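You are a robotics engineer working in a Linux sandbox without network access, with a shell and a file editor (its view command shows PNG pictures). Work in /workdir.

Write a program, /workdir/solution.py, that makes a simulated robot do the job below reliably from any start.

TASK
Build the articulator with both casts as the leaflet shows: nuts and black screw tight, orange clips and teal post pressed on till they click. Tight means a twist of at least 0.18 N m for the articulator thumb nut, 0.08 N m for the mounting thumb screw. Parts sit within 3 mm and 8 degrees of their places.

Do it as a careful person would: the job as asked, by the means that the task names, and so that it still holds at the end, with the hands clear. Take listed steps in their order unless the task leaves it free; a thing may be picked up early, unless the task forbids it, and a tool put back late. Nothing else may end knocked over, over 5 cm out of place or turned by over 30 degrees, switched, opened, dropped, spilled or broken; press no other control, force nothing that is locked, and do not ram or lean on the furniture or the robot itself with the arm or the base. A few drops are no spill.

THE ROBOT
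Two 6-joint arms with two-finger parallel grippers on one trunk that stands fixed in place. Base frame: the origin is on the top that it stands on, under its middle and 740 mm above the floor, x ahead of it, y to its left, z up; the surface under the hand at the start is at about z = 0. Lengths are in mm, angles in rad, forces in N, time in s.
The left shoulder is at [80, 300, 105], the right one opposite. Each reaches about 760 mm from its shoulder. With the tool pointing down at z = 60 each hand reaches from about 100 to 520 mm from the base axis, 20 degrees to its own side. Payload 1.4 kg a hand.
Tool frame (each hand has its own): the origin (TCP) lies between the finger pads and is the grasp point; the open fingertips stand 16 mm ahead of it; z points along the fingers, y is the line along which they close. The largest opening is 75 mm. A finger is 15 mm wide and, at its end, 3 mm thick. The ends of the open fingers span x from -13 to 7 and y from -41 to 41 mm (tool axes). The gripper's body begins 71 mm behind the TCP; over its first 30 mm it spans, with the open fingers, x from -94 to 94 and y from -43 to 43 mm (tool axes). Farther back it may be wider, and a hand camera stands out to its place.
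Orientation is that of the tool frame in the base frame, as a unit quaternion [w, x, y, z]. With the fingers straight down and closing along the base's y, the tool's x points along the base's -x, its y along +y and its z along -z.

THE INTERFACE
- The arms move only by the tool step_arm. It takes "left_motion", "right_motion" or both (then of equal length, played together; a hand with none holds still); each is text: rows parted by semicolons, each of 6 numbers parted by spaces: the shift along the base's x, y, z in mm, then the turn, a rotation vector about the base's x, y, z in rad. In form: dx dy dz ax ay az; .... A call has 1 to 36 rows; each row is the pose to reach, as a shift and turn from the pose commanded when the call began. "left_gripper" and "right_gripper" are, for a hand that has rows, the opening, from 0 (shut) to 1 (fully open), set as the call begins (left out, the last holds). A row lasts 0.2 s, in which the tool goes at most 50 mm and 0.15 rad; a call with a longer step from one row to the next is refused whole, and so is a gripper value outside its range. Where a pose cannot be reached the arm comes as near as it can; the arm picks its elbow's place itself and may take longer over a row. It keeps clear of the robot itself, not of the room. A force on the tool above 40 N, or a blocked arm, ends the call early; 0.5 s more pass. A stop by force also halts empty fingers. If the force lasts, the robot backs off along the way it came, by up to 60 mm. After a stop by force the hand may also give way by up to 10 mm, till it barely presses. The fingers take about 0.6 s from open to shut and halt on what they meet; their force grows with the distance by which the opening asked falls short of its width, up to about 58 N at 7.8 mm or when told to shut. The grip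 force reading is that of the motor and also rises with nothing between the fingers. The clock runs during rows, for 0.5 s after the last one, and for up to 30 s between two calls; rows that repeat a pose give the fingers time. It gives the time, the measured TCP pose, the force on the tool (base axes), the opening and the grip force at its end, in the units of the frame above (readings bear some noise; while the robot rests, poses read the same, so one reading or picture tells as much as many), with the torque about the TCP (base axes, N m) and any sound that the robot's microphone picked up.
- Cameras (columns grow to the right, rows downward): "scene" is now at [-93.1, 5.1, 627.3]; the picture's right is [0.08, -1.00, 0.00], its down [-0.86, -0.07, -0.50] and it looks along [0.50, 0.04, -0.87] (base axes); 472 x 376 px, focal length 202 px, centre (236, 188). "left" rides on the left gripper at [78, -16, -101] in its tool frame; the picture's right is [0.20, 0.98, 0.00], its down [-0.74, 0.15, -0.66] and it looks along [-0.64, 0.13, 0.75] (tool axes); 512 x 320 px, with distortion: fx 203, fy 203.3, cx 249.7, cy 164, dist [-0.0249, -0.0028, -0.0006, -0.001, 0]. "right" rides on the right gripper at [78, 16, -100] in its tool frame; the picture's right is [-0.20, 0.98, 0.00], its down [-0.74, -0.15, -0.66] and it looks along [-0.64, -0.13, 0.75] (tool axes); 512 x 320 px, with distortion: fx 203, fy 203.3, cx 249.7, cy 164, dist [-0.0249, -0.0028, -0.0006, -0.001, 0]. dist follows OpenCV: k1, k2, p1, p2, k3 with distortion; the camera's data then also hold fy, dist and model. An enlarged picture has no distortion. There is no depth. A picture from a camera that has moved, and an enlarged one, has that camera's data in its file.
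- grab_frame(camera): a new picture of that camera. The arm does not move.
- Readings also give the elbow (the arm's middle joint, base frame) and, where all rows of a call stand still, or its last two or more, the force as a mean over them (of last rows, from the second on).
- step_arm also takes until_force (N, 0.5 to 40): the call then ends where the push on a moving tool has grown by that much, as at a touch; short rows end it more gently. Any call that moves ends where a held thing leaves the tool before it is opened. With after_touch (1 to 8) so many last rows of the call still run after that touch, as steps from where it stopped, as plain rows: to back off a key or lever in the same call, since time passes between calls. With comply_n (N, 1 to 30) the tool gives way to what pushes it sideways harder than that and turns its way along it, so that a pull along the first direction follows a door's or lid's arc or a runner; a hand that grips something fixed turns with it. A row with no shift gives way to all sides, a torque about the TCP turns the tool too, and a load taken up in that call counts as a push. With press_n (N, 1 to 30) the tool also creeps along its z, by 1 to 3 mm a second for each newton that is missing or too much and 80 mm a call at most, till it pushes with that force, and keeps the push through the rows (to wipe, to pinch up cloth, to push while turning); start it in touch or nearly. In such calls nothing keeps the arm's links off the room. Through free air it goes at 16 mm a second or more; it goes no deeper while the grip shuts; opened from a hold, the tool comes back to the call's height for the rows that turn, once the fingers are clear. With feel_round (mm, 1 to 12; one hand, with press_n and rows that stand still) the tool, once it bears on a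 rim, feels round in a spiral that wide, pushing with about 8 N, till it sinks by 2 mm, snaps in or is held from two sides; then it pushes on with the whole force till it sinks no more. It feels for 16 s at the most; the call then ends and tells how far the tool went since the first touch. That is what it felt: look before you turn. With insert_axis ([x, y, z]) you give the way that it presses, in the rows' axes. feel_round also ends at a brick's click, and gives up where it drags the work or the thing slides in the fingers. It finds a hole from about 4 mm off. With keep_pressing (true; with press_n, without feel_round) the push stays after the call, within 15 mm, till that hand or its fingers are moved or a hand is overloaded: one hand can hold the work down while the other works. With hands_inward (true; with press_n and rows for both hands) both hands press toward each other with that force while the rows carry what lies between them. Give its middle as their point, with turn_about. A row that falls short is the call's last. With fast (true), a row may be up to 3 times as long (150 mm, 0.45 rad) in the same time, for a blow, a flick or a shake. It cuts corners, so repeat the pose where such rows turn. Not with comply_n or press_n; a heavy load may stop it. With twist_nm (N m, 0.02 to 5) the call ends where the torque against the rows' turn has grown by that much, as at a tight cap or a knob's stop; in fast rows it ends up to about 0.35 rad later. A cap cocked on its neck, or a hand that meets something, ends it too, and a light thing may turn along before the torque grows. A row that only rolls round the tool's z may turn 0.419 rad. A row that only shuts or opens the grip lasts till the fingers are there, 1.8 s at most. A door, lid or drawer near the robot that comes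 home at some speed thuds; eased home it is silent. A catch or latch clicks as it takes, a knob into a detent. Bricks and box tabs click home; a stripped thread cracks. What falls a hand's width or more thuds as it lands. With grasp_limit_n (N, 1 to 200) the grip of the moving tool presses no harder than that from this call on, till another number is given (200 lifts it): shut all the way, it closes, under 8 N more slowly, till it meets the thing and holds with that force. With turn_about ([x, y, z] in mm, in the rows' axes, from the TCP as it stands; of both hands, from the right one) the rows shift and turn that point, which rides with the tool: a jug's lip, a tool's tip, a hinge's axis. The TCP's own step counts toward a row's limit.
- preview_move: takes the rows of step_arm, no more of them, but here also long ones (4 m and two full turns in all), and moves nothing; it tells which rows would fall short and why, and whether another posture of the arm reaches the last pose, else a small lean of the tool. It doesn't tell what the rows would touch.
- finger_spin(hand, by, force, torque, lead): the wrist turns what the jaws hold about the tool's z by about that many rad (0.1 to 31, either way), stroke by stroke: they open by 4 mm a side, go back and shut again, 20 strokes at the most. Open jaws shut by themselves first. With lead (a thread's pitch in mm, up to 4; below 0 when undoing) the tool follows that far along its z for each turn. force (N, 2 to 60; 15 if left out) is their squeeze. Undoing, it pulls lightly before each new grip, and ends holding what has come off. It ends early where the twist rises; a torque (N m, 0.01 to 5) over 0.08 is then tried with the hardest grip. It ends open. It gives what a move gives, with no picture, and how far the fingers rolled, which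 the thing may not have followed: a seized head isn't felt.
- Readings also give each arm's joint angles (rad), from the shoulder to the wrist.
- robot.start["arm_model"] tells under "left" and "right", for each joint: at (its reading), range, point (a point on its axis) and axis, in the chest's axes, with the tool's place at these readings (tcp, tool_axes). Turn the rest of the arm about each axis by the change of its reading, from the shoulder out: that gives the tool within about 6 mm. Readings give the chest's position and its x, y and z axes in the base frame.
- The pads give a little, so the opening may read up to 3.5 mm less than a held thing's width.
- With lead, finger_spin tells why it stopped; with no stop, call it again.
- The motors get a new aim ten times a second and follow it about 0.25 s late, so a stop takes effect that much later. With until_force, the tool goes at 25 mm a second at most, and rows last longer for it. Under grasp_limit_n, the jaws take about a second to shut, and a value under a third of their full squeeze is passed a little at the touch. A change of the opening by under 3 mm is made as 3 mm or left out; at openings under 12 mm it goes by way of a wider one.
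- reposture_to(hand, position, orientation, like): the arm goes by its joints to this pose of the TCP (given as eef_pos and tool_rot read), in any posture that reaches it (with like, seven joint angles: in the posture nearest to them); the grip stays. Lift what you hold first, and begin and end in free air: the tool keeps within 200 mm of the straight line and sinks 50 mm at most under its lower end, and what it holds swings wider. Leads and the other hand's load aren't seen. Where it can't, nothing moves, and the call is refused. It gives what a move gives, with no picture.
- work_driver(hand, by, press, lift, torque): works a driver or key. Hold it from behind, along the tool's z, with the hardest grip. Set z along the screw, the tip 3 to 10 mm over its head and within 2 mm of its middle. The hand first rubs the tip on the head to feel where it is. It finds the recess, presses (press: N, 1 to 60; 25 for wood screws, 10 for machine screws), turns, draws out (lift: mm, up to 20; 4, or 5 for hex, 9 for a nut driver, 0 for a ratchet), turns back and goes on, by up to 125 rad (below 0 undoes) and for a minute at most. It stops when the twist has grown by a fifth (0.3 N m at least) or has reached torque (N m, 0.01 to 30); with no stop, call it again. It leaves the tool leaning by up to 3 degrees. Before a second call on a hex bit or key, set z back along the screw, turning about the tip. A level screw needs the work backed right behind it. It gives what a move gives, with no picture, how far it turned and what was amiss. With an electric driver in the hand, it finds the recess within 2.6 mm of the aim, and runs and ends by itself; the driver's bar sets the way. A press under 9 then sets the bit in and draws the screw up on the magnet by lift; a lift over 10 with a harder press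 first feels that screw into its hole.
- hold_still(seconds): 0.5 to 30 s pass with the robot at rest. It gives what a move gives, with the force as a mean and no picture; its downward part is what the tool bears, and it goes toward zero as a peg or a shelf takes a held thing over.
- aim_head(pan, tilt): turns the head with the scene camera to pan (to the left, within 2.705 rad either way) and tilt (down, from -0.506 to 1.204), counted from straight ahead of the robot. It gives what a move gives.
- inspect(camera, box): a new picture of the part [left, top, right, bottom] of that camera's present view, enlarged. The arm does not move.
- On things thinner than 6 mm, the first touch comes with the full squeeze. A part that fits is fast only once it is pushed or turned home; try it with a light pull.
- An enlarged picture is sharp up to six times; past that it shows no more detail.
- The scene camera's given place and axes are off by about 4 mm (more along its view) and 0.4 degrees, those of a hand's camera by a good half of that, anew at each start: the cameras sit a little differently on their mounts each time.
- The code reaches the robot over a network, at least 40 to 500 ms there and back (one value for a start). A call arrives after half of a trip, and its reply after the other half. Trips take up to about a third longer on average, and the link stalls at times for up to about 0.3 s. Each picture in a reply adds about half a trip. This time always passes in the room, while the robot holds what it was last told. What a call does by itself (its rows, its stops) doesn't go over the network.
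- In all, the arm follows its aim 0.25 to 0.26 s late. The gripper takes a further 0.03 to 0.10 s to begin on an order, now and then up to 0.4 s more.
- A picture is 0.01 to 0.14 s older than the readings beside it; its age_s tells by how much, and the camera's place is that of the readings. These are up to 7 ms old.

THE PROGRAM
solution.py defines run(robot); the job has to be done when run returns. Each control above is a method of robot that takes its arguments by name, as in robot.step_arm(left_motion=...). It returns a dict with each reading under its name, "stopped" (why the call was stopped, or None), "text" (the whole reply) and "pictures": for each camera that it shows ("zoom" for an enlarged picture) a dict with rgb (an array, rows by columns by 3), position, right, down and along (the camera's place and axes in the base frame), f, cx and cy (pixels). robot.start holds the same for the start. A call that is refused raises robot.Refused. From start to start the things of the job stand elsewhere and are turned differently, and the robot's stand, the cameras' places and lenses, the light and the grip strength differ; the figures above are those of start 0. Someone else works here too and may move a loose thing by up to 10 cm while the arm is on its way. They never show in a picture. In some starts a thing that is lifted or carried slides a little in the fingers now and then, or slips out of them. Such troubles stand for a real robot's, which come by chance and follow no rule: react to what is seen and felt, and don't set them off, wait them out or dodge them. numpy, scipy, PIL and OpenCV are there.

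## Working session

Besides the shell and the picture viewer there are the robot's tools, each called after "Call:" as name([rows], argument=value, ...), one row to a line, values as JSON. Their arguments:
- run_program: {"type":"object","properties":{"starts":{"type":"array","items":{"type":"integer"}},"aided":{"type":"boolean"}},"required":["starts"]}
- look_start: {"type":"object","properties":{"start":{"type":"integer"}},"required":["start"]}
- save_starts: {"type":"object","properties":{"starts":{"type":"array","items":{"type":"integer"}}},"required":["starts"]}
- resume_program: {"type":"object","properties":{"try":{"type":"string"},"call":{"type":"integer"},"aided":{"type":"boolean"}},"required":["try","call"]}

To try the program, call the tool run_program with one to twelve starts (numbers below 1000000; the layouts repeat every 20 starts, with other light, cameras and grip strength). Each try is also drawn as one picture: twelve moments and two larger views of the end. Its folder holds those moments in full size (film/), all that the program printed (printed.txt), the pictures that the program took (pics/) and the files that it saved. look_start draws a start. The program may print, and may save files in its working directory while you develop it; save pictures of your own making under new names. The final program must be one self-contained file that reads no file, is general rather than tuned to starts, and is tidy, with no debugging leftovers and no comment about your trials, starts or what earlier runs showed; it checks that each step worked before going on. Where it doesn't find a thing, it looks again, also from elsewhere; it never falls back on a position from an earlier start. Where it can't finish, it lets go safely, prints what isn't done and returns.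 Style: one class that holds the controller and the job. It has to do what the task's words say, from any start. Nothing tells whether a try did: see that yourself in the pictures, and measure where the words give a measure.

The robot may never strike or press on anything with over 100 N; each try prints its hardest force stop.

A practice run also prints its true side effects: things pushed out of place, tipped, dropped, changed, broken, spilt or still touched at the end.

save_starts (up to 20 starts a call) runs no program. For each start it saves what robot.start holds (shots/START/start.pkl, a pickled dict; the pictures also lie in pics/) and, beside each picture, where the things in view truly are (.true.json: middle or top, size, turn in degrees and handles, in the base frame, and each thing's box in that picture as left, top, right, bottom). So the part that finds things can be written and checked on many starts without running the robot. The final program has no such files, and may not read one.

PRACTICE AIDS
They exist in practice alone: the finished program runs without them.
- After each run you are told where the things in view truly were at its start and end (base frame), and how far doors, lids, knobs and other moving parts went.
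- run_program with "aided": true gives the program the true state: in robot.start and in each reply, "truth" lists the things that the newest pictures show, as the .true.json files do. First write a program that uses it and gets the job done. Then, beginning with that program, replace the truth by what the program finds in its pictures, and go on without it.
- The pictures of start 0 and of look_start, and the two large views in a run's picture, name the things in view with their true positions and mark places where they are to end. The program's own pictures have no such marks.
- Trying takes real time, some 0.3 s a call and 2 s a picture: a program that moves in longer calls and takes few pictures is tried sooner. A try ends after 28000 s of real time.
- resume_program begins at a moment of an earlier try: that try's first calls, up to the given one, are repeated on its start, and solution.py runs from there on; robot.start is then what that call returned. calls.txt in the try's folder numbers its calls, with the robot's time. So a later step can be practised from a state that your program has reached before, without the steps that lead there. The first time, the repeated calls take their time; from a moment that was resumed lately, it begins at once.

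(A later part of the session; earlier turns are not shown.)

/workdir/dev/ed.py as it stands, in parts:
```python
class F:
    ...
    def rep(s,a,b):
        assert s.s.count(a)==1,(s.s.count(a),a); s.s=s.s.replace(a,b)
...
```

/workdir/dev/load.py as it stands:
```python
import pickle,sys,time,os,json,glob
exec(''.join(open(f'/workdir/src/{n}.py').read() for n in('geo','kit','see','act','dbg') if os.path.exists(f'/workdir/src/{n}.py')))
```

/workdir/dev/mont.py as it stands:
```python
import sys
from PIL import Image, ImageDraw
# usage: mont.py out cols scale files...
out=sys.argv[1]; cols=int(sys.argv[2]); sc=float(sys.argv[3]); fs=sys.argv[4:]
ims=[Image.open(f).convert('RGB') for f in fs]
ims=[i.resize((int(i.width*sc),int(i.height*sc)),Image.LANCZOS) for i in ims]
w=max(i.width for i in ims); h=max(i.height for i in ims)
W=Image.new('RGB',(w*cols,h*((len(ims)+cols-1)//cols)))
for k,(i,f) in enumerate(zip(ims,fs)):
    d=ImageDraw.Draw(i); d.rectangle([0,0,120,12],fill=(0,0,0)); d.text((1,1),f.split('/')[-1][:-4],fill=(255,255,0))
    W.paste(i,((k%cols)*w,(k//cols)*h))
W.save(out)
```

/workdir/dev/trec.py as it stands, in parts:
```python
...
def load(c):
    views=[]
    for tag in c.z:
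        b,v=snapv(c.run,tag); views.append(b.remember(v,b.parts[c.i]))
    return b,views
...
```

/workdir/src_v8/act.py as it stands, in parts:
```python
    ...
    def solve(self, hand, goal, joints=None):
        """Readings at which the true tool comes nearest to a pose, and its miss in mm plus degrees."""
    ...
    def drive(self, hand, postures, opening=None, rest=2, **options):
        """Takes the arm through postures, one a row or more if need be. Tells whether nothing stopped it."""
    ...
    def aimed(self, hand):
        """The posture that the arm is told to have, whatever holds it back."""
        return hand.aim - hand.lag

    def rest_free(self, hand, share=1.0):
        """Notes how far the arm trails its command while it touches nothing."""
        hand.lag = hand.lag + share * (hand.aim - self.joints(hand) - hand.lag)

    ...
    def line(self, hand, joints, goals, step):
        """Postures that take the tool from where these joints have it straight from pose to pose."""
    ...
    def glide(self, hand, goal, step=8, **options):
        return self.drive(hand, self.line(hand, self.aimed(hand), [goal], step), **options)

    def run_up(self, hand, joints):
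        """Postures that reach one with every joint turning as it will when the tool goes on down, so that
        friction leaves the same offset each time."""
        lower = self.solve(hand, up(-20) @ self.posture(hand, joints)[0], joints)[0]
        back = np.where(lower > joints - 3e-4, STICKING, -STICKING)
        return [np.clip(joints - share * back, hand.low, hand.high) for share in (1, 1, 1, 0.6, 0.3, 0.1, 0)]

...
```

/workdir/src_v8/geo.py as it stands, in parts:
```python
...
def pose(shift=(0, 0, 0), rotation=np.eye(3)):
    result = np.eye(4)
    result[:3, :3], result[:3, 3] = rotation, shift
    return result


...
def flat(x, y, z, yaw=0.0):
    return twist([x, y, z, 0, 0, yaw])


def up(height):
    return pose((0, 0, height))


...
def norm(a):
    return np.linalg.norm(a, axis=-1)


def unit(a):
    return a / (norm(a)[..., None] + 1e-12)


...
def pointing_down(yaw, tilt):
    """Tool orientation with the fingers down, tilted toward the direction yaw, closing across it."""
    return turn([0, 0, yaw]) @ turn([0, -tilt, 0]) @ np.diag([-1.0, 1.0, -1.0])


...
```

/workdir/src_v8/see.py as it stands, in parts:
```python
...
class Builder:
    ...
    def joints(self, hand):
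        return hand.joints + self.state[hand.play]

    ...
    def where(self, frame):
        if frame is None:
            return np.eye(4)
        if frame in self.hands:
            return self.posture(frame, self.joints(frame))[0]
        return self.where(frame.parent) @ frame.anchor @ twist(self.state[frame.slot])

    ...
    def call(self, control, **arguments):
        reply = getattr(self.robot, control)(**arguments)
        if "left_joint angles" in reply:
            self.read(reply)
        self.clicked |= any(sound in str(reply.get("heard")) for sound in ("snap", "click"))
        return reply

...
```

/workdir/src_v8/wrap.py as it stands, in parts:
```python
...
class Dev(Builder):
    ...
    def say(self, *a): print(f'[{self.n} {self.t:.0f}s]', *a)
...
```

```bash
cd /workdir && f=runs/044_start43/printed.txt; awk '/SNAP 15/{p=1} /SNAP 16/{p=0} p' $f | sed 's/  */ /g' | cut -c1-200; python3 - <<'E'
import pickle,sys,numpy as np
sys.path.insert(0,'dev')
np.set_printoptions(precision=1,suppress=True)
for tag in (0,1,3,5,11,15):
    s=pickle.load(open(f'runs/044_start43/snap_{tag}.pkl','rb'))
    print(tag,[ (i,f[2],None if f[0] is None else f[0][:3,3]) for i,f in enumerate(s['frames']) if i in (2,18,19)])
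E
cat dev/snapl.py
```

```text
[722 1651s] SNAP 15
[722 1651s] grip incisal pin (16) left yaw 45 tilt 25 cost 3.5 2.7s take seat
[725 1665s] pic l 203 [-0.2 -0. -0.2 0. -0.1 0. ] mat:100 inc16:76 lef:97 
[726 1665s] pic l 623 [-0. -0.1 0. 0. 0. 0. ] mat:100 inc16:81 
[728 1669s] pic l 203 [-0.1 0.2 -0.1 -0. -0.1 0.1] mat:98 inc16:73 lef:100 
[729 1669s] pic l 548 [-0. 0. -0.2 0. -0. 0. ] mat:100 inc16:78 lef:100 
[732 1675s] pic l 203 [ 0.1 -0.1 -0.2 0.1 0. 0. ] mat:98 inc16:68 inhand [-0.3 -1. 0.1 -0.7 0.6 -0.2]
[733 1675s] pic l 536 [-0. -0.1 -0. 0. 0. -0. ] mat:100 inc16:75 inhand [ 0. 0. 0.1 0. -0.1 0.2]
[733 1675s] grasp True 13.7 tool miss [0.04 0.15 0.06] at [185.2 458.6 7.9 -0.7 0.5 1.2]
[737 1692s] pic l 203 [-0. 0.1 0.3 -0.1 -0. 0. ] mat:100 bas:100 bri3:79 thu4:100 thu5:94 upp10:95 upp11:83 upp12:89 cli13:87 cli14:100 pos15:100 inc16:86 inhand [ 0.7 0.7 -0.2 0.3 -0.3 -0.2]
[738 1692s] pic l 401 [ 0. 0. 0.1 0. -0. 0. ] mat:100 bas:100 bri3:94 thu5:97 pin7:100 upp10:97 upp11:90 upp12:99 pos15:100 inc16:96 inhand [ 0.6 0.8 -0.1 0.4 -0.4 -0. ]
[738 1692s] misfit 4.93 [-0.8 -4.7 76.1] [ 0.4 -1. -0.2]
[740 1696s] pic l 203 [ 0.3 -0. 0.2 -0. 0.1 -0.1] mat:100 bas:92 bri3:77 thu4:96 thu5:94 wax9:81 upp10:95 upp11:80 upp12:87 cli13:100 cli14:96 pos15:100 inc16:78 inhand [-0.1 -0.4 -0.2 -0.3 0.2 -0.3]
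[741 1696s] pic l 409 [ 0.1 0. 0.1 0. -0. -0. ] mat:100 bas:100 bri3:94 thu5:100 pin7:100 upp10:97 upp11:90 upp12:98 pos15:100 inc16:92 inhand [-0.2 -0.2 0.1 -0.1 0.1 -0.3]
[741 1696s] misfit 0.87 [ 0.7 0.2 79.4] [-0.5 0.2 -0.5]
[742 1700s] glide to z 197.7 off [-1.09 0.43 0.9 ] [ 0.5 0.1 -0.1] F [1.0, 0.0, 0.5]
[743 1700s] pic l 203 [ 0.3 0.1 0.5 -0.1 0. 0.1] mat:98 bas:96 bri3:81 thu4:97 thu5:73 pin7:100 low8:100 wax9:90 upp10:100 upp11:78 upp12:93 cli13:86 cli14:96 pos15:100 inc16:81 inhand [ 0.2 -0.1 -0.2
[744 1700s] pic l 542 [ 0. 0. -0. 0. -0. 0.] mat:100 upp11:84 upp12:100 inc16:97 inhand [-0.1 0. 0.1 0.1 0. -0.2]
[744 1700s] misfit 1.07 [-0.7 0.7 66.9] [-0.3 0.3 -0.5]
[745 1706s] glide to z 139.7 off [-0.41 -0.4 0.25] [ 0.5 -0. 0. ] F [0.3, -1.2, 0.5]
[746 1706s] pic l 203 [-0.2 0.2 0.5 -0.1 -0.2 0.1] mat:98 bas:95 sle2:100 bri3:83 thu4:96 thu5:86 low6:88 pin7:100 low8:100 wax9:91 upp10:96 upp11:72 upp12:85 cli13:85 cli14:100 pos15:100 inc16:87 inh
[747 1706s] pic l 545 [ 0. -0. 0. 0. -0. 0.] mat:100 bas:100 pin7:100 low8:100 wax9:100 upp10:100 upp11:77 upp12:99 inc16:97 inhand [ 0. 0. 0.1 0.1 -0.1 0. ]
[747 1706s] misfit 1.77 [-0.6 -1.6 8.3] [ 0.2 0.1 -0.2]
[748 1706s] pic l 203 [-0. 0. 0. 0. 0. -0.] mat:98 bas:95 sle2:100 bri3:82 thu4:96 thu5:86 low6:88 pin7:100 low8:100 wax9:95 upp10:100 upp11:73 upp12:86 cli13:85 cli14:100 pos15:100 inc16:89 inhand [ 
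[749 1706s] pic l 396 [-0. -0. 0. 0. -0. 0.] mat:100 bas:100 low6:94 pin7:100 low8:100 wax9:97 upp10:98 upp11:77 upp12:98 pos15:100 inc16:95 inhand [-0. -0. 0.1 0. -0. 0.1]
[749 1706s] misfit 1.85 [-0.5 -1.7 8.2] [ 0.2 0.1 -0.2]
[751 1712s] pic l 203 [-0. 0.1 0.3 -0.1 -0. -0. ] mat:100 bas:92 sle2:97 bri3:80 thu4:91 thu5:80 low6:89 pin7:100 low8:100 wax9:95 upp10:96 upp11:75 upp12:90 cli13:93 cli14:100 pos15:100 inc16:92 inha
[752 1712s] pic l 409 [-0. -0.1 0. 0. -0. 0. ] mat:100 bas:100 low6:97 pin7:100 low8:100 wax9:95 upp10:100 upp11:80 upp12:98 inc16:90 inhand [ 0. -0. 0.1 0. -0. 0.2]
[752 1712s] misfit 0.96 [ 0.3 -0.9 2.9] [-0.1 -0.3 -0.1]
[754 1716s] pic l 203 [ 0.1 0.1 0.2 -0.1 0.1 -0. ] mat:100 bas:90 sle2:97 bri3:85 thu4:92 thu5:100 low6:88 pin7:100 low8:100 wax9:95 upp10:100 upp11:72 upp12:87 cli13:86 cli14:100 pos15:100 inc16:97 i
[755 1716s] pic l 409 [-0. -0. 0. 0. -0. 0.] mat:100 bas:100 low6:94 pin7:100 low8:100 wax9:97 upp10:100 upp11:72 upp12:98 inc16:90 inhand [ 0.1 0.1 0.1 0.1 -0.1 0.1]
[755 1716s] misfit 0.78 [ 0.3 -0.6 3.4] [ 0.1 -0.3 0. ]
[756 1719s] glide to z 131.5 off [ 0.1 -0.06 0.68] [-0.2 0.1 0. ] F [-0.4, -0.1, -0.5]
[757 1719s] pic l 203 [ 0.2 -0.1 0.2 -0.1 0.1 -0. ] mat:97 bas:92 sle2:100 bri3:82 thu4:95 thu5:86 low6:94 pin7:100 low8:100 wax9:95 upp10:96 upp11:63 upp12:89 cli13:92 cli14:96 pos15:100 inc16:94 inh
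[758 1719s] pic l 545 [ 0.1 -0. 0. 0. -0. 0. ] mat:100 bas:100 pin7:100 low8:100 wax9:100 upp10:97 upp11:90 upp12:100 inc16:94 inhand [ 0.1 0.2 0.2 0.2 -0.1 0. ]
[758 1719s] misfit 0.91 [ 0.3 -0.8 0.1] [ 0.3 -0.4 0. ]
[761 1724s] pic l 203 [ 0.1 -0.2 0.4 -0. -0. -0. ] mat:97 bas:90 sle2:100 bri3:87 thu4:95 thu5:80 low6:94 pin7:100 low8:100 wax9:91 upp10:96 upp11:60 upp12:86 cli13:92 cli14:100 pos15:100 inc16:95 
[762 1724s] pic l 543 [ 0. -0. 0. 0. -0. 0.] mat:100 bas:100 pin7:100 low8:100 wax9:100 upp10:100 upp11:90 upp12:98 inc16:96 
[762 1724s] misfit 0.97 [ 0.4 -0.7 -0.1] [0.7 0.3 1.4]
[762 1724s] placed incisal pin (16) [ -61.56 -0.7 26.39 0.76 -0.69 -133.65] base [230.65 85.67 8.1 -0. -0.01 0.29]
0 [(2, False, None), (18, True, array([186.5, 461.3,   8. ])), (19, False, None)]
1 [(2, False, None), (18, True, array([186.5, 461.3,   8. ])), (19, False, None)]
3 [(2, False, None), (18, True, array([186.5, 461.3,   8. ])), (19, False, None)]
5 [(2, False, None), (18, True, array([186.5, 461.3,   8. ])), (19, False, None)]
11 [(2, False, None), (18, True, array([186.5, 461.3,   8. ])), (19, False, None)]
15 [(2, False, None), (18, True, array([186.5, 461.3,   8. ])), (19, False, None)]
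exec(open('/workdir/dev/load.py').read())
SNAP=None;VERBOSE=0;OVERLAY=0
exec(open('/workdir/src/wrap.py').read())
def snap(run,tag):
    d=glob.glob(f'/workdir/runs/{run}*')[0]
    b=Dev(Record(start=pickle.load(open(d+'/start.pkl' if os.path.exists(d+'/start.pkl') else '/workdir/shots/0/start.pkl','rb')))); b.restore(pickle.load(open(f'{d}/snap_{tag}.pkl','rb'))); return b
def snapv(run,tag):
    b=snap(run,tag); d=glob.glob(f'/workdir/runs/{run}*')[0]; v=Record(**pickle.load(open(f'{d}/snap_{tag}.pkl','rb'))['view'])
    v.camera={'scene':b.head,'left':b.hands[0].camera,'right':b.hands[1].camera}[v.camera]; v.rgb=np.float32(v.rgb); v.image=cv2.GaussianBlur(22*np.sqrt(v.rgb+10),(0,0),0.6); return b,v
```

```bash
cd /workdir && cat dev/load.py; python3 - <<'E'
import glob,json,numpy as np
np.set_printoptions(precision=2,suppress=True,linewidth=200)
def L(d):
    fs=sorted(glob.glob(d+'/pics/*.json'),key=lambda f:int(f.split('/')[-1].split('_')[0]))
    return [(f.split('/')[-1],json.load(open(f))) for f in fs if 'true' not in f]
a,b=L('runs/043_start43'),L('runs/044_start43')
for n,x in a:
    k=int(n.split('_')[0])
    if 1058<=k<=1072 or 1115<=k<=1135: print(n,np.array(x['position']),np.array(x['along']),np.array(x['right']),x['f'],x['cx'],x['cy'])
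print()
calls=[int(l.split()[0]) for l in open('runs/044_start43/calls.txt') if l.split()[-1] in('grab_frame','inspect')]
by=dict(zip(calls[::-1],b[::-1]))
for c in (725,726,728,729,732,737,738,740):
    n,x=by[c]; print(c,n,np.array(x['position']),np.array(x['along']),np.array(x['right']),x['f'],x['cx'],x['cy'])
E
```

```text
import pickle,sys,time,os,json,glob
exec(''.join(open(f'/workdir/src/{n}.py').read() for n in('geo','kit','see','act','dbg') if os.path.exists(f'/workdir/src/{n}.py')))
1059_left.json [205.1 141.3 225.2] [ 0.56 -0.54 -0.63] [ 0.69  0.73 -0.  ] 203.0 249.7 164.0
1060_zoom.json [205.1 141.3 225.3] [ 0.56 -0.54 -0.63] [ 0.69  0.73 -0.  ] 1178.2 259.7 296.5
1064_left.json [158.3 340.5 192.5] [ 0.49  0.79 -0.37] [-0.86  0.49 -0.09] 203.0 249.7 164.0
1065_zoom.json [158.3 340.5 192.5] [ 0.49  0.79 -0.37] [-0.86  0.49 -0.09] 592.3 57.1 398.6
1067_left.json [130.8 361.9 171.2] [ 0.51  0.81 -0.3 ] [-0.85  0.51 -0.1 ] 203.0 249.7 164.0
1068_zoom.json [130.8 361.9 171.2] [ 0.51  0.81 -0.3 ] [-0.85  0.51 -0.1 ] 513.8 191.6 373.0
1071_left.json [129.9 347.6 216.5] [ 0.51  0.81 -0.28] [-0.86  0.51 -0.09] 203.0 249.7 164.0
1116_left.json [ 75.2 393.7 198.7] [ 0.71  0.58 -0.4 ] [-0.66  0.75 -0.08] 203.0 249.7 164.0
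1117_zoom.json [ 75.2 393.7 198.7] [ 0.71  0.58 -0.4 ] [-0.66  0.75 -0.08] 653.2 252.6 411.7
1119_left.json [ 78.1 403.2 165.9] [ 0.73  0.58 -0.36] [-0.66  0.75 -0.11] 203.0 249.7 164.0
1120_zoom.json [ 78.1 403.2 165.8] [ 0.73  0.58 -0.36] [-0.66  0.75 -0.11] 535.9 274.9 332.4
1123_left.json [ 77.5 402.  162.6] [ 0.74  0.56 -0.36] [-0.64  0.76 -0.13] 203.0 249.7 164.0
1124_zoom.json [ 77.5 402.  162.6] [ 0.74  0.56 -0.36] [-0.64  0.76 -0.13] 533.7 257.3 317.1
1127_left.json [182.9 248.  266.7] [ 0.31 -0.87 -0.39] [ 0.92  0.38 -0.1 ] 203.0 249.7 164.0
1128_zoom.json [182.9 248.  266.7] [ 0.31 -0.87 -0.39] [ 0.92  0.38 -0.1 ] 530.2 331.0 316.5
1130_left.json [126.4 197.5 269.9] [ 0.34 -0.88 -0.34] [ 0.91  0.39 -0.12] 203.0 249.7 164.0
1131_zoom.json [126.4 197.5 269.9] [ 0.34 -0.88 -0.34] [ 0.91  0.39 -0.12] 424.0 229.3 317.4
1133_left.json [125.9 190.4 268.3] [ 0.35 -0.87 -0.34] [ 0.91  0.41 -0.11] 203.0 249.7 164.0
1134_zoom.json [125.9 190.4 268.3] [ 0.35 -0.87 -0.34] [ 0.91  0.41 -0.11] 405.8 230.2 317.2

725 786_left.json [117.2 361.8 198.5] [ 0.49  0.8  -0.35] [-0.87  0.5  -0.07] 203.0 249.7 164.0
726 787_zoom.json [117.2 361.8 198.5] [ 0.49  0.8  -0.35] [-0.87  0.5  -0.07] 623.2 248.0 433.3
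728 789_left.json [118.  364.1 167.8] [ 0.48  0.8  -0.36] [-0.87  0.49 -0.07] 203.0 249.7 164.0
729 790_zoom.json [118.  364.1 167.8] [ 0.48  0.8  -0.36] [-0.87  0.49 -0.07] 548.2 261.5 321.3
732 793_left.json [120.3 363.  164.8] [ 0.47  0.81 -0.36] [-0.88  0.47 -0.08] 203.0 249.7 164.0
737 798_left.json [144.9 191.9 266.8] [ 0.23 -0.9  -0.36] [ 0.95  0.28 -0.1 ] 203.0 249.7 164.0
738 799_zoom.json [144.9 191.9 266.8] [ 0.23 -0.9  -0.36] [ 0.95  0.28 -0.1 ] 401.9 234.6 313.7
740 801_left.json [145.1 193.4 272.5] [ 0.23 -0.9  -0.38] [ 0.95  0.29 -0.09] 203.0 249.7 164.0
```

```bash
cd /workdir && python3 dev/mont.py /tmp/o.png 3 1.0 runs/043_start43/pics/{1064_left,1065_zoom,1068_zoom,1071_left,1124_zoom,1127_left}.png
```

```text
(no output)
```

View /tmp/o.png

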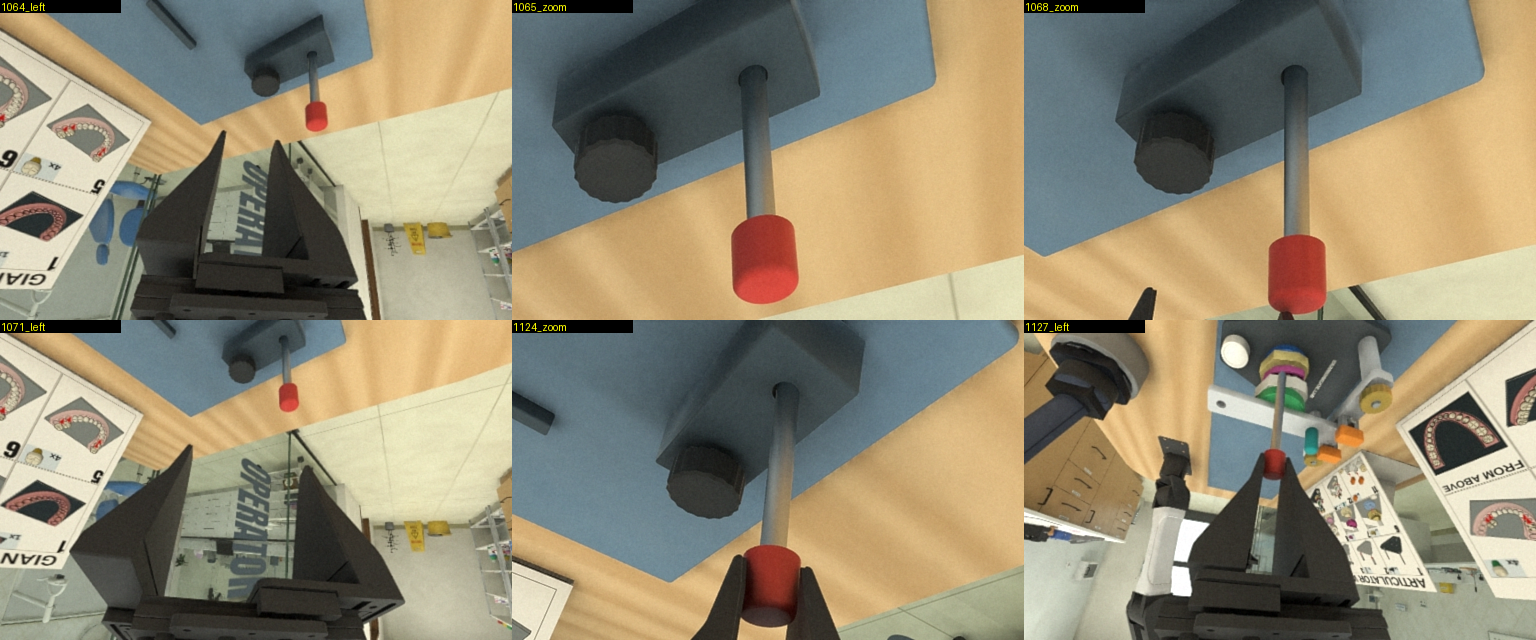

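```bash
cd /workdir && python3 - <<'E'
import pickle,sys,numpy as np,glob
np.set_printoptions(precision=1,suppress=True,linewidth=200)
for d in ['runs/044_start43']+sorted(glob.glob('runs/041*'))[:8]:
    print(d)
    for tag in ((0,3,4,5,11,15,16,'end') if '044' in d else (3,5,16,'end')):
        s=pickle.load(open(f'{d}/snap_{tag}.pkl','rb'))
        print('  ',tag,s['n'],*[np.degrees(h['lag']) for h in s['hands']])
E
grep -v "  pic \|misfit\|glide to\|stroke: part" runs/044_start43/printed.txt | grep "step_arm\|TIGHTEN\|stroke" | cut -c1-260
```

```text
runs/044_start43
   0 37 [ 0.1 -0.1 -0.2  0.1  0.2 -0. ] [-0.  -0.3  0.2 -0.2  0.3 -0. ]
   3 129 [ 0.1 -0.5  0.   0.1  0.4  0.1] [-0.  -0.3  0.2 -0.2  0.3 -0. ]
   4 266 [-0.2 -0.8  0.6 -0.4 -0.1  0.2] [-0.  -0.2  0.3 -0.4  0.1 -0.2]
   5 406 [-0.1 -0.7 -0.3  0.5 -0.2 -0. ] [-0.3 -0.3  0.3 -0.6  0.1 -0.2]
   11 602 [-0.1  0.  -1.1  0.9  0.  -0.6] [ 0.4 -1.5  1.5 -1.   0.9  0.3]
   15 722 [-0.  -0.1 -1.   0.8 -0.1 -0.4] [-0.4 -0.5  0.3 -0.6  0.3 -0.5]
   16 762 [-0.2 -0.2 -0.9  0.9  0.1 -0.5] [-0.4 -0.5  0.3 -0.6  0.3 -0.5]
   end 965 [-0.5  0.3 -1.6  1.9 -0.2 -0.2] [-0.4 -0.5  0.3 -0.6  0.3 -0.5]
runs/041_start30
   3 138 [ 0.3 -0.6 -0.  -0.3  0.1  0.2] [ 0.1 -0.5  0.4 -0.1  0.2  0. ]
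   5 440 [ 0.6 -0.1 -0.8  0.9  0.4  0.6] [-0.  -0.7  0.3  0.2  0.2 -0.2]
   16 903 [ 0.6 -0.7  0.  -0.2  0.4  0.5] [ 0.4 -0.8  1.  -0.2  1.   0. ]
   end 1077 [ 0.4  0.  -0.8  0.9  0.7  0.8] [ 0.4 -0.8  1.  -0.2  1.   0. ]
runs/041_start31
   3 128 [ 0.2 -0.6  0.1 -0.1  0.4  0.1] [ 0.3 -0.2  0.   0.2  0.3  0.1]
   5 440 [ 0.6 -0.7 -1.5  1.8  0.2  1.2] [ 0.4 -0.5  0.4  0.1  0.3  0.1]
   16 807 [ 0.5 -0.5 -1.4  1.   0.4  0.9] [0.8 0.  0.  0.4 0.8 0.5]
   end 992 [ 0.4 -0.4 -1.6  1.8  0.7  1.2] [0.8 0.  0.  0.4 0.8 0.5]
runs/041_start32
   3 133 [-0.  -0.6 -0.1 -0.3  0.2  0.1] [-0.1 -0.3  0.1  0.1  0.2 -0.3]
   5 444 [ 0.3  0.2 -0.8  0.6  0.4  0.8] [ 0.2 -0.5  0.2  0.   0.4 -0.1]
   16 811 [-0.6 -0.1 -0.5 -0.1 -0.5  0. ] [ 0.5 -0.5  0.4  0.3  0.5 -0. ]
   end 997 [-0.1 -0.1 -0.7  0.3  0.1  0.8] [ 0.5 -0.5  0.4  0.3  0.5 -0. ]
runs/041_start33
   3 126 [ 0.  -0.6  0.2 -0.   0.4  0.2] [ 0.3 -0.5  0.2  0.2  0.4  0.1]
   5 384 [ 0.4 -0.1 -1.2  1.2  0.2  0.9] [ 0.  -0.5  0.1  0.5  0.1 -0.3]
   16 750 [ 0.  -0.6 -0.3 -0.2  0.2  0.4] [ 0.5 -0.8  0.8  0.3  0.4  0.1]
   end 942 [ 0.2 -0.2 -0.8  0.9  0.5  0.9] [ 0.5 -0.8  0.8  0.3  0.4  0.1]
runs/041_start34
   3 129 [ 0.1 -0.8  0.2  0.1  0.4  0. ] [ 0.1 -0.5  0.3  0.1  0.3 -0.1]
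   5 473 [ 0.7 -0.4 -0.5  0.6 -0.1  0.6] [-0.3 -0.6  0.1  0.5  0.1 -0.2]
   16 867 [ 0.4  0.4 -1.1  0.2  0.2  0.3] [-0.7 -1.   1.3 -0.3 -0.1 -0.7]
   end 1064 [ 0.1  0.4 -1.4  1.1  0.2  0.6] [-0.7 -1.   1.3 -0.3 -0.1 -0.7]
runs/041_start35
   3 134 [ 0.3 -0.7  0.1 -0.4  0.2  0.3] [ 0.  -0.4  0.4 -0.2  0.1 -0.1]
   5 406 [ 0.7  0.2 -1.3  1.1  0.4  0.5] [ 0.3 -0.6  0.3 -0.2  0.3  0. ]
   16 771 [ 0.2 -1.2  0.4 -0.7  0.3  0.2] [ 0.3 -0.7  0.5 -0.3  0.5  0.1]
   end 961 [ 0.3 -0.2 -0.3  0.3  0.8  0.8] [ 0.3 -0.7  0.5 -0.3  0.5  0.1]
runs/041_start36
   3 119 [ 0.2 -0.7  0.1 -0.2  0.4  0. ] [-0.  -0.3  0.1  0.4  0.2 -0.3]
   5 395 [ 0.2  0.1 -1.7  1.5  0.5  0.4] [ 0.2 -0.5  0.1  0.3  0.2 -0.2]
   16 757 [-0.1 -0.4 -0.8  0.4  0.3  0.2] [ 0.1 -0.2 -0.6  0.6  0.1 -0.2]
   end 951 [ 0.3  0.  -1.6  1.6  0.8  1. ] [ 0.1 -0.2 -0.6  0.6  0.1 -0.2]
runs/041_start37
   3 119 [ 0.2 -0.6  0.  -0.   0.5  0. ] [-0.1 -0.2  0.1 -0.3  0.2 -0.2]
   5 402 [ 0.4 -0.6  0.1 -0.2  0.5  0.7] [-0.2 -0.2  0.  -0.3  0.1 -0.2]
   16 767 [-0.7 -0.3 -0.2  0.2 -0.7 -0.5] [ 0.  -0.4  0.  -0.2  0.4  0.5]
   end 952 [-0.1 -0.8 -0.  -0.2  0.3  0.5] [ 0.  -0.4  0.  -0.2  0.4  0.5]
[156 338s] stroke left 88 -152
[230 622s] step_arm {'stopped': 'stopped in row 14 (left hand): the torque grew by the amount asked; the commanded pose is now the measured one'}
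[260 657s]   TIGHTEN True [-0.1, -0.1, 0.02, 0.08, 0.07, 0.14, 0.24, 0.21, 0.17, 0.28, 0.16, 0.32, 0.17, 0.38, 0.26, 0.32, 0.3, 0.39, 0.33] J6 -17.3 w 25.1 25.1
[295 720s] stroke left 72 -168
[305 759s] step_arm {'stopped': 'stopped in row 28 (left hand): the torque grew by the amount asked; the commanded pose is now the measured one'}
[311 779s] step_arm {'stopped': 'stopped in row 30 (left hand): the torque grew by the amount asked; the commanded pose is now the measured one'}
[373 1022s] step_arm {'stopped': 'stopped in row 33 (left hand): the torque grew by the amount asked; the commanded pose is now the measured one'}
[400 1055s]   TIGHTEN True [-0.1, -0.2, -0.18, -0.11, -0.11, 0.03, 0.16, 0.14, 0.18, 0.17, 0.21, 0.21, 0.24, 0.28, 0.3, 0.45, 0.34] J6 -13.7 w 25.5 25.1
[657 1544s] step_arm {'heard': 'snap'}
[687 1594s] step_arm {'heard': 'snap'}
[717 1646s] step_arm {'heard': 'snap'}
[793 1789s] stroke left -62 -172
[916 2124s] step_arm {'stopped': 'stopped in row 21 (left hand): the torque grew by the amount asked; the commanded pose is now the measured one'}
[937 2150s]   TIGHTEN True [-0.14, -0.02, 0.0, 0.14, 0.14, 0.15, 0.13, 0.2, 0.19, 0.16, 0.32, 0.4] J6 -8.2 w 25.5 25.5
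```

```bash
cd /workdir && awk '{print $1, $2, $4}' runs/043_start43/calls.txt | awk '$1>=120 && $1<=690 {c=substr($3,1,1); if (c=="s") {d=$2-p; s=s sprintf("%d",d>9?9:d+0.5)} else s=s (c=="g"?".":","); p=$2; if ($1%100==0) {print $1, s; s=""}} END {print s}'; ls runs/043_start43/pics | grep -c right.png; ls runs/043_start43/pics | grep "left.png\|right.png" | sort -n | awk -F_ '$1>120 && $1<760 {printf "%s%s ", $1, substr($2,1,1)}'
```

```text
200 9.,5836.,3.,24.,37.,3.,3.,4.,22.,4818.,3.,39425.,39725.,39625.,39525.,39425.,3942
300 5.,39625.,39525.,39525.,3523.,311.211.211.211.211.21123.,.,476.,3.,24.,36.,3.,3.,4.,22.,478.,3.,3223
400 .,3924.,3723.,3223.,3824.,39425.,3924.,3924.,39525.,3924.,3924.,3924.,3423.,3924.,311.211.111.211.21
500 1.211.211.211.211.211.223.,3924.,311.211.111.111.211.211.211.211.211.111.223.,39425.,3223.,311.111.2
600 11.211.111.111.211.211.211.211.223.,224.,3.,3924.,311.111.111.211.211.211.211.211.211.211.123.,3723.
,311.211.211.111.211.211.211.111.2123.,.,777.,3.,24.,36.,3.,3.,3.,3.,3.,22.,728.,3.,24.,38
76
121l 125l 130l 134l 137l 140l 143l 148l 155r 158r 163r 167r 171r 174r 177r 181r 188l 192l 200l 208l 216l 224l 232l 240l 248l 256l 264l 270l 275l 279l 283l 288l 292l 298l 300l 305r 309r 313r 317r 320r 323r 326r 330r 336l 339l 345l 352l 358l 364l 371l 378l 385l 391l 399l 405l 412l 418l 424l 430l 436l 440l 444l 448l 452l 456l 460l 464l 468l 472l 476l 483l 488l 492l 496l 500l 504l 508l 512l 516l 520l 524l 528l 536l 542l 547l 551l 555l 559l 563l 567l 572l 576l 580l 584l 588l 593l 596l 602l 607l 612l 616l 620l 624l 628l 632l 636l 640l 644l 648l 654l 659l 664l 668l 672l 676l 680l 684l 688l 693l 695l 700r 703r 707r 712r 715r 718r 721r 724r 727r 731r 736r 739r 743r 749r 752r 755r 759r 
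```

```bash
cd /workdir && grep -n "hand.aim = " src_v*/act.py src/act.py | cut -c1-200; cat runs/0{2,3,4}*/printed.txt | grep -o "{'[^}]*\(out of reach\|stopped\|passed its limit\)[^}]*}" | sed -E 's/[0-9.]+/N/g; s/left|right/H/g' | sort | uniq -c | sort -rn | cut -c1-330 | head -20
```

```text
src_v1/act.py:120:                hand.aim = hand.joints + hand.lag
src_v2/act.py:130:                hand.aim = hand.joints + hand.lag
src_v2/act.py:132:            hand.aim = aim
src_v3/act.py:130:                hand.aim = hand.joints + hand.lag
src_v3/act.py:132:            hand.aim = aim
src_v4/act.py:136:                hand.aim = hand.joints + hand.lag
src_v4/act.py:138:            hand.aim = aim
src_v5/act.py:149:                hand.aim = hand.joints + hand.lag
src_v5/act.py:151:            hand.aim = aim
src_v6/act.py:191:            hand.aim = hand.joints + hand.lag if stopped else aim
src_v7/act.py:198:            hand.aim = hand.joints + hand.lag if stopped else aim
src_v8/act.py:198:            hand.aim = hand.joints + hand.lag if stopped else aim
src/act.py:198:            hand.aim = hand.joints + hand.lag if stopped else aim
    107 {'stopped': 'stopped in row N (H hand): the torque grew by the amount asked; the commanded pose is now the measured one'}
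     57 {'H hand out of reach, approached as far as the arm can': "row N (row N: the arm would meet the robot's body; short by N mm and N rad)"}
     45 {'stopped': 'stopped in row N (H hand): the held thing H the tool; the commanded pose is now the measured one'}
     11 {'H hand out of reach, approached as far as the arm can': 'row N (row N: joint N at its end (N is at the shoulder); short by N mm and N rad)'}
      2 {'stopped': 'stopped in row N (H hand): the force on the tool passed its limit at N N (the readings are from after the stop); the commanded pose is now the measured one', 'stops so far': 'N, the hardest at N N'}
      1 {'stopped': 'stopped in row N (H hand): the torque grew by the amount asked; the commanded pose is now the measured one', 'stops so far': 'N, the hardest at N N'}
      1 {'stopped': 'stopped in row N (H hand): the held thing H the tool; the commanded pose is now the measured one', 'heard': 'thud, thud'}
      1 {'stopped': 'stopped in row N (H hand): the arm was blocked; the commanded pose is now the measured one', 'stops so far': N}
      1 {'H hand out of reach, approached as far as the arm can': 'row N (row N: joint N, N at its end (N is at the shoulder); short by N mm and N rad)'}
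```

```bash
cd /workdir && cat dev/ed.py && python3 - <<'E'
import sys; sys.path.insert(0,'dev')
from ed import F
with F('act') as f:
    f.rep("hand.aim = hand.joints + hand.lag if stopped else aim","hand.aim = hand.joints if stopped else aim")
E
cat > src/x_stop.py <<'E'


def experiment(b):
    h = b.hands[0]
    home = pose((260, 200, 150), pointing_down(-0.5, 0))
    def go(tag):
        b.drive(h, b.line(h, b.aimed(h), [home], 20)); b.drive(h, b.run_up(h, b.solve(h, home, b.joints(h))[0])); b.rest_free(h)
        b.say(tag, 'lag', np.degrees(h.lag), 'off', (b.where(h) - home)[:3, 3])
    go('first'); go('again')
    for k in range(8):
        ok = b.glide(h, pose((0, 0, -30)) @ home @ flat(0, 0, 0, 0.8), twist_nm=0.02)
        b.say('stopped' if not ok else 'ran', (b.where(h) - home)[:3, 3]); go(f'after stop {k}')
    for far in ((0, 0, 700), (-200, 60, 0), (600, 0, 0)):
        n = int(norm(np.array(far)) / 40) + 1
        r = b.call('step_arm', left_motion='; '.join(' '.join(str(v * (k + 1) / n) for v in far) + ' 0 0 0' for k in range(n)))
        print(r['text'][:600]); p = b.where(h)
        back = -unit(np.array(far)) * 20
        r = b.call('step_arm', left_motion='; '.join([' '.join(str(v) for v in back) + ' 0 0 0'] * 3))
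        b.say('moved by', (b.where(h) - p)[:3, 3], 'asked', back)
        h.aim = h.joints
        go('after far')
E
python3 dev/make.py --exp x_stop
```

```text
class F:
    def __init__(s,n): s.p=f'/workdir/src/{n}.py'; s.s=open(s.p).read()
    def __enter__(s): return s
    def __exit__(s,t,*a):
        if t is None: open(s.p,'w').write(s.s)
    def rep(s,a,b):
        assert s.s.count(a)==1,(s.s.count(a),a); s.s=s.s.replace(a,b)
    def cut(s,a,b,new):
        assert s.s.count(a)==1,(s.s.count(a),a); i=s.s.index(a); j=s.s.index(b,i+1); s.s=s.s[:i]+new+s.s[j:]
```

Call:
run_program(starts=[43], aided=true)

```text
start 43: the program ran to its end; ended at 118 s after 40 calls; force stops 0; side effects: none; picture: runs/045_start43/film.png
truly, at the start (base frame, mm): column sleeve middle [286.0, 215.0, 39.0], turned -90.0 degrees; column sleeve middle [286.0, 265.0, 39.0], turned -90.0 degrees; hinge bridge middle [233.0, 315.0, 26.0], turned 0.0 degrees; pin table middle [266.0, -395.0, 14.0], turned -90.0 degrees; lower mounting plate middle [186.0, -220.0, 16.0], turned -90.0 degrees; lower study cast middle [184.0, -310.0, 22.0], turned -90.0 degrees; upper study cast middle [270.0, -315.0, 25.0], turned -90.0 degrees; upper mounting plate middle [274.0, -225.0, 14.0], turned -90.0 degrees; upper arm middle [236.0, 385.0, 23.0], turned -90.0 degrees; incisal pin middle [191.0, 460.0, 56.0], turned -90.0 degrees; articulator thumb nut middle [344.0, -240.0, 16.0], turned -90.0 degrees; hinge clip middle [231.0, 210.0, 15.0], turned -90.0 degrees; articulator thumb nut middle [344.0, -305.0, 16.0], turned -90.0 degrees; hinge clip middle [231.0, 262.0, 15.0], turned -90.0 degrees; rest post middle [176.0, 230.0, 22.0], turned -90.0 degrees; jaw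 leaflet middle [551.0, 255.0, 133.0], turned -90.0 degrees
truly, at the end (base frame, mm): column sleeve middle [286.0, 215.0, 39.0], turned -90.0 degrees; column sleeve middle [286.0, 265.0, 39.0], turned -90.0 degrees; hinge bridge middle [233.0, 315.0, 26.0], turned 0.0 degrees; pin table middle [266.0, -395.0, 14.0], turned -90.0 degrees; lower mounting plate middle [186.0, -220.0, 16.0], turned -90.0 degrees; lower study cast middle [184.0, -310.0, 22.0], turned -90.0 degrees; upper study cast middle [270.0, -315.0, 25.0], turned -90.0 degrees; upper mounting plate middle [274.0, -225.0, 14.0], turned -90.0 degrees; upper arm middle [236.0, 385.0, 23.0], turned -90.0 degrees; articulator thumb nut middle [344.0, -240.0, 16.0], turned -90.0 degrees; hinge clip middle [231.0, 210.0, 15.0], turned -90.0 degrees; articulator thumb nut middle [344.0, -305.0, 16.0], turned -90.0 degrees; hinge clip middle [231.0, 262.0, 15.0], turned -90.0 degrees; mounting thumb screw middle [236.0, 460.0, 32.0], turned -90.0 degrees; rest post middle [176.0, 230.0, 22.0], turned -90.0 degrees; articulator leaflet middle [552.0, -254.0, 133.0], turned -90.0 degrees
                                                                                                                                                                                                                                                                                                                                                                                                                                                                                                                                                                                                                                                                                                                                                                                                                                                                                                                                                                                                                                                                                                                                                                                                                                                                            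                                                                                                                                                                                                                                                                                                                                                                                                                                                                                                                                                                                                                                                                                                                                                                                                                                                                                                                                                                                                                                                                                                                                                                                                                                                                                                                
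done 0
```

```bash
cd /workdir; grep -v "^ *$" runs/045*/printed.txt | grep -v "^left_\|^right_\|^chest\|^time\|^head" | cut -c1-250
```

```text
[2 6s] first lag [ 0.24  0.01  0.08 -0.05  0.27  0.29] off [0.26 0.28 0.36]
[4 10s] again lag [ 0.07 -0.16  0.17 -0.21  0.26  0.18] off [-0.5  -0.52 -0.16]
[5 14s] ran [ -0.61   0.52 -28.94]
[7 20s] after stop 0 lag [ 0.31 -0.33  0.25 -0.09  0.24  0.47] off [ 1.4   0.62 -0.38]
[8 24s] ran [ -0.63   0.35 -29.6 ]
[10 30s] after stop 1 lag [ 0.14  0.08 -0.24  0.15  0.11  0.24] off [-1.28  0.15 -0.5 ]
[11 35s] ran [  0.43   0.86 -28.72]
[13 41s] after stop 2 lag [ 0.26  0.09 -0.15  0.1   0.33  0.31] off [ 0.05 -0.13  0.36]
[14 46s] ran [ -0.71  -0.05 -29.35]
[16 52s] after stop 3 lag [ 0.32 -0.19  0.16  0.1   0.31  0.37] off [ 1.45 -0.35  0.12]
[17 56s] ran [ -1.75   1.22 -28.59]
[19 62s] after stop 4 lag [ 0.16 -0.47  0.48 -0.17  0.18  0.37] off [ 0.12 -0.37  0.35]
[20 67s] ran [ -1.54   0.88 -29.85]
[22 73s] after stop 5 lag [ 0.22 -0.18  0.04  0.06  0.28  0.15] off [-0.9   0.22 -0.7 ]
[23 77s] ran [ -0.52   2.09 -29.46]
[25 83s] after stop 6 lag [ 0.06 -0.18  0.13 -0.1   0.09  0.15] off [-0.37  0.07  0.46]
[26 87s] ran [ -0.05   1.37 -28.94]
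[28 93s] after stop 7 lag [ 0.12 -0.06 -0.07  0.14  0.31  0.04] off [-0.1  -0.45 -0.49]
[29 94s] step_arm {'left hand out of reach, approached as far as the arm can': 'row 1 (row 1: joint 4 at its end (1 is at the shoulder); short by 7.0 mm and 0.0 rad)'}
left hand out of reach, approached as far as the arm can: row 1 (row 1: joint 4 at its end (1 is at the shoulder); short by 7.0 mm and 0.0 rad)
[30 96s] moved by [ -1.12   1.06 -20.66] asked [ -0.  -0. -20.]
[32 100s] after far lag [-0.05  0.07  0.24 -0.03 -0.23  0.04] off [0.75 0.6  1.71]
[33 102s] step_arm {'left hand out of reach, approached as far as the arm can': 'row 4 (row 4: joint 4 at its end (1 is at the shoulder); short by 13.0 mm and 0.0 rad)'}
left hand out of reach, approached as far as the arm can: row 4 (row 4: joint 4 at its end (1 is at the shoulder); short by 13.0 mm and 0.0 rad)
[34 103s] moved by [14.99 -4.64 -1.32] asked [19.16 -5.75 -0.  ]
[36 109s] after far lag [ 0.07 -0.33  0.32  0.21 -0.13  0.33] off [ 1.65 -0.37 -1.3 ]
[37 110s] step_arm {'left hand out of reach, approached as far as the arm can': 'row 4 (row 4: joint 4 at its end (1 is at the shoulder); short by 13.0 mm and 0.0 rad)'}
left hand out of reach, approached as far as the arm can: row 4 (row 4: joint 4 at its end (1 is at the shoulder); short by 13.0 mm and 0.0 rad)
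[38 112s] moved by [-21.65   1.58  -2.97] asked [-20.  -0.  -0.]
[40 117s] after far lag [-0.09 -0.32  0.81 -0.35  0.26 -0.01] off [-1.38 -1.55  2.21]
real clock 08:55:00
real time 55 cpu 1
done 0
```

```bash
cd /workdir && cat > src/x_stop.py <<'E'


def experiment(b):
    h = b.hands[0]
    home = pose((420, 100, 70), pointing_down(-0.5, 0))
    def go(tag):
        b.drive(h, b.line(h, b.aimed(h), [home], 20)); b.drive(h, b.run_up(h, b.solve(h, home, b.joints(h))[0])); b.rest_free(h)
        b.say(tag, 'lag', np.degrees(h.lag), 'off', (b.where(h) - home)[:3, 3])
    b.glide(h, pose((420, 300, 150), pointing_down(0, 0)), 20); b.glide(h, up(90) @ home, 20)
    go('first'); go('again')
    for old in (False, True):
        for k in range(7):
            ok = b.glide(h, pose((0, 0, -65)) @ home, 3, until_force=3)
            if old and not ok: h.aim = h.joints + h.lag
            go(f'old={old} ' + ('stopped' if not ok else 'ran'))
E
python3 dev/make.py --exp x_stop
```

```text
(no output)
```

Call:
run_program(starts=[43], aided=true)

```text
start 43: the program ran to its end; ended at 95 s after 48 calls; force stops 0; side effects: none; picture: runs/046_start43/film.png
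truly, at the start (base frame, mm): column sleeve middle [286.0, 215.0, 39.0], turned -90.0 degrees; column sleeve middle [286.0, 265.0, 39.0], turned -90.0 degrees; hinge bridge middle [233.0, 315.0, 26.0], turned 0.0 degrees; pin table middle [266.0, -395.0, 14.0], turned -90.0 degrees; lower mounting plate middle [186.0, -220.0, 16.0], turned -90.0 degrees; lower study cast middle [184.0, -310.0, 22.0], turned -90.0 degrees; upper study cast middle [270.0, -315.0, 25.0], turned -90.0 degrees; upper mounting plate middle [274.0, -225.0, 14.0], turned -90.0 degrees; upper arm middle [236.0, 385.0, 23.0], turned -90.0 degrees; incisal pin middle [191.0, 460.0, 56.0], turned -90.0 degrees; articulator thumb nut middle [344.0, -240.0, 16.0], turned -90.0 degrees; hinge clip middle [231.0, 210.0, 15.0], turned -90.0 degrees; articulator thumb nut middle [344.0, -305.0, 16.0], turned -90.0 degrees; hinge clip middle [231.0, 262.0, 15.0], turned -90.0 degrees; rest post middle [176.0, 230.0, 22.0], turned -90.0 degrees; jaw leaflet middle [551.0, 255.0, 133.0], turned -90.0 degrees
truly, at the end (base frame, mm): column sleeve middle [286.0, 215.0, 39.0], turned -90.0 degrees; column sleeve middle [286.0, 265.0, 39.0], turned -90.0 degrees; pin table middle [266.0, -395.0, 14.0], turned -90.0 degrees; lower mounting plate middle [186.0, -220.0, 16.0], turned -90.0 degrees; lower study cast middle [184.0, -310.0, 22.0], turned -90.0 degrees; upper study cast middle [270.0, -315.0, 25.0], turned -90.0 degrees; upper mounting plate middle [274.0, -225.0, 14.0], turned -90.0 degrees; upper arm middle [236.0, 385.0, 23.0], turned -90.0 degrees; incisal pin middle [191.0, 460.0, 56.0], turned -90.0 degrees; articulator thumb nut middle [344.0, -240.0, 16.0], turned -90.0 degrees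; hinge clip middle [231.0, 210.0, 15.0], turned -90.0 degrees; articulator thumb nut middle [344.0, -305.0, 16.0], turned -90.0 degrees; hinge clip middle [231.0, 262.0, 15.0], turned -90.0 degrees; mounting thumb screw middle [236.0, 460.0, 32.0], turned -90.0 degrees; rest post middle [176.0, 230.0, 22.0], turned -90.0 degrees; articulator leaflet middle [552.0, -254.0, 133.0], turned -90.0 degrees
                                                                                                                                                                                                                                                                                                                                                                                                                                                                                                                                                                                                                                                                                                                                                                                                                                                                                                                                                                                                                                                                                                                                                                                                                                                                                                                                                                                                                                                                                                                                                                                                                                                                                                                                                                                                                                                                                                                                                                                                                                                                           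                                                                                                                                                                                                                                                                                                                                                                                                                                                                                                                 
done 0
```

```bash
cd /workdir; grep " lag " runs/046*/printed.txt | cut -c1-150
```

```text
[4 10s] first lag [-0.07  1.09  0.78 -1.08 -0.19 -0.19] off [-0.95  0.37 11.12]
[6 15s] again lag [-0.03  1.37  0.65 -1.36 -0.09  0.02] off [-1.24  0.88  1.69]
[9 20s] old=False stopped lag [ 0.01 -0.41  2.69 -1.92 -0.1  -0.  ] off [ 4.07 -1.89 -4.47]
[12 26s] old=False stopped lag [ 0.05 -1.1   1.07 -0.71  0.28  0.09] off [ -1.96   0.24 -11.53]
[15 32s] old=False stopped lag [ 0.2  -0.81  1.05 -0.3   0.15  0.19] off [2.3  0.51 1.58]
[18 38s] old=False stopped lag [ 0.01  0.28 -0.4   0.4  -0.15 -0.12] off [-2.24  0.42  1.64]
[21 43s] old=False stopped lag [-0.18 -0.13  0.26 -0.05  0.06 -0.02] off [-0.5 -1.9 -0. ]
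[24 49s] old=False stopped lag [-0.02 -0.01  0.13  0.07 -0.24  0.08] off [1.04 1.77 0.19]
[27 55s] old=False stopped lag [ 0.13  0.21 -0.18  0.31 -0.02 -0.06] off [0.13 0.38 0.27]
[30 60s] old=True stopped lag [ 0.29  0.61 -0.31  0.55  0.08  0.04] off [1.03 0.46 2.08]
[33 66s] old=True stopped lag [ 0.33  0.5  -0.34  0.39  0.06  0.02] off [-0.55  0.67 -0.74]
[36 72s] old=True stopped lag [ 0.25  0.5  -0.24  0.4  -0.07 -0.  ] off [ 0.26 -0.35  0.32]
[39 78s] old=True stopped lag [ 0.18  0.38 -0.55  0.41  0.03 -0.02] off [-1.46 -0.14 -1.91]
[42 84s] old=True stopped lag [ 0.11  0.27 -0.68  0.53 -0.1   0.07] off [-0.11 -0.04 -1.38]
[45 89s] old=True stopped lag [ 0.15  0.38 -0.53  0.77 -0.11  0.28] off [ 1.66 -0.35  1.15]
[48 95s] old=True stopped lag [ 0.19  0.49 -0.44  0.9  -0.13  0.15] off [ 0.93 -0.25  1.03]
```

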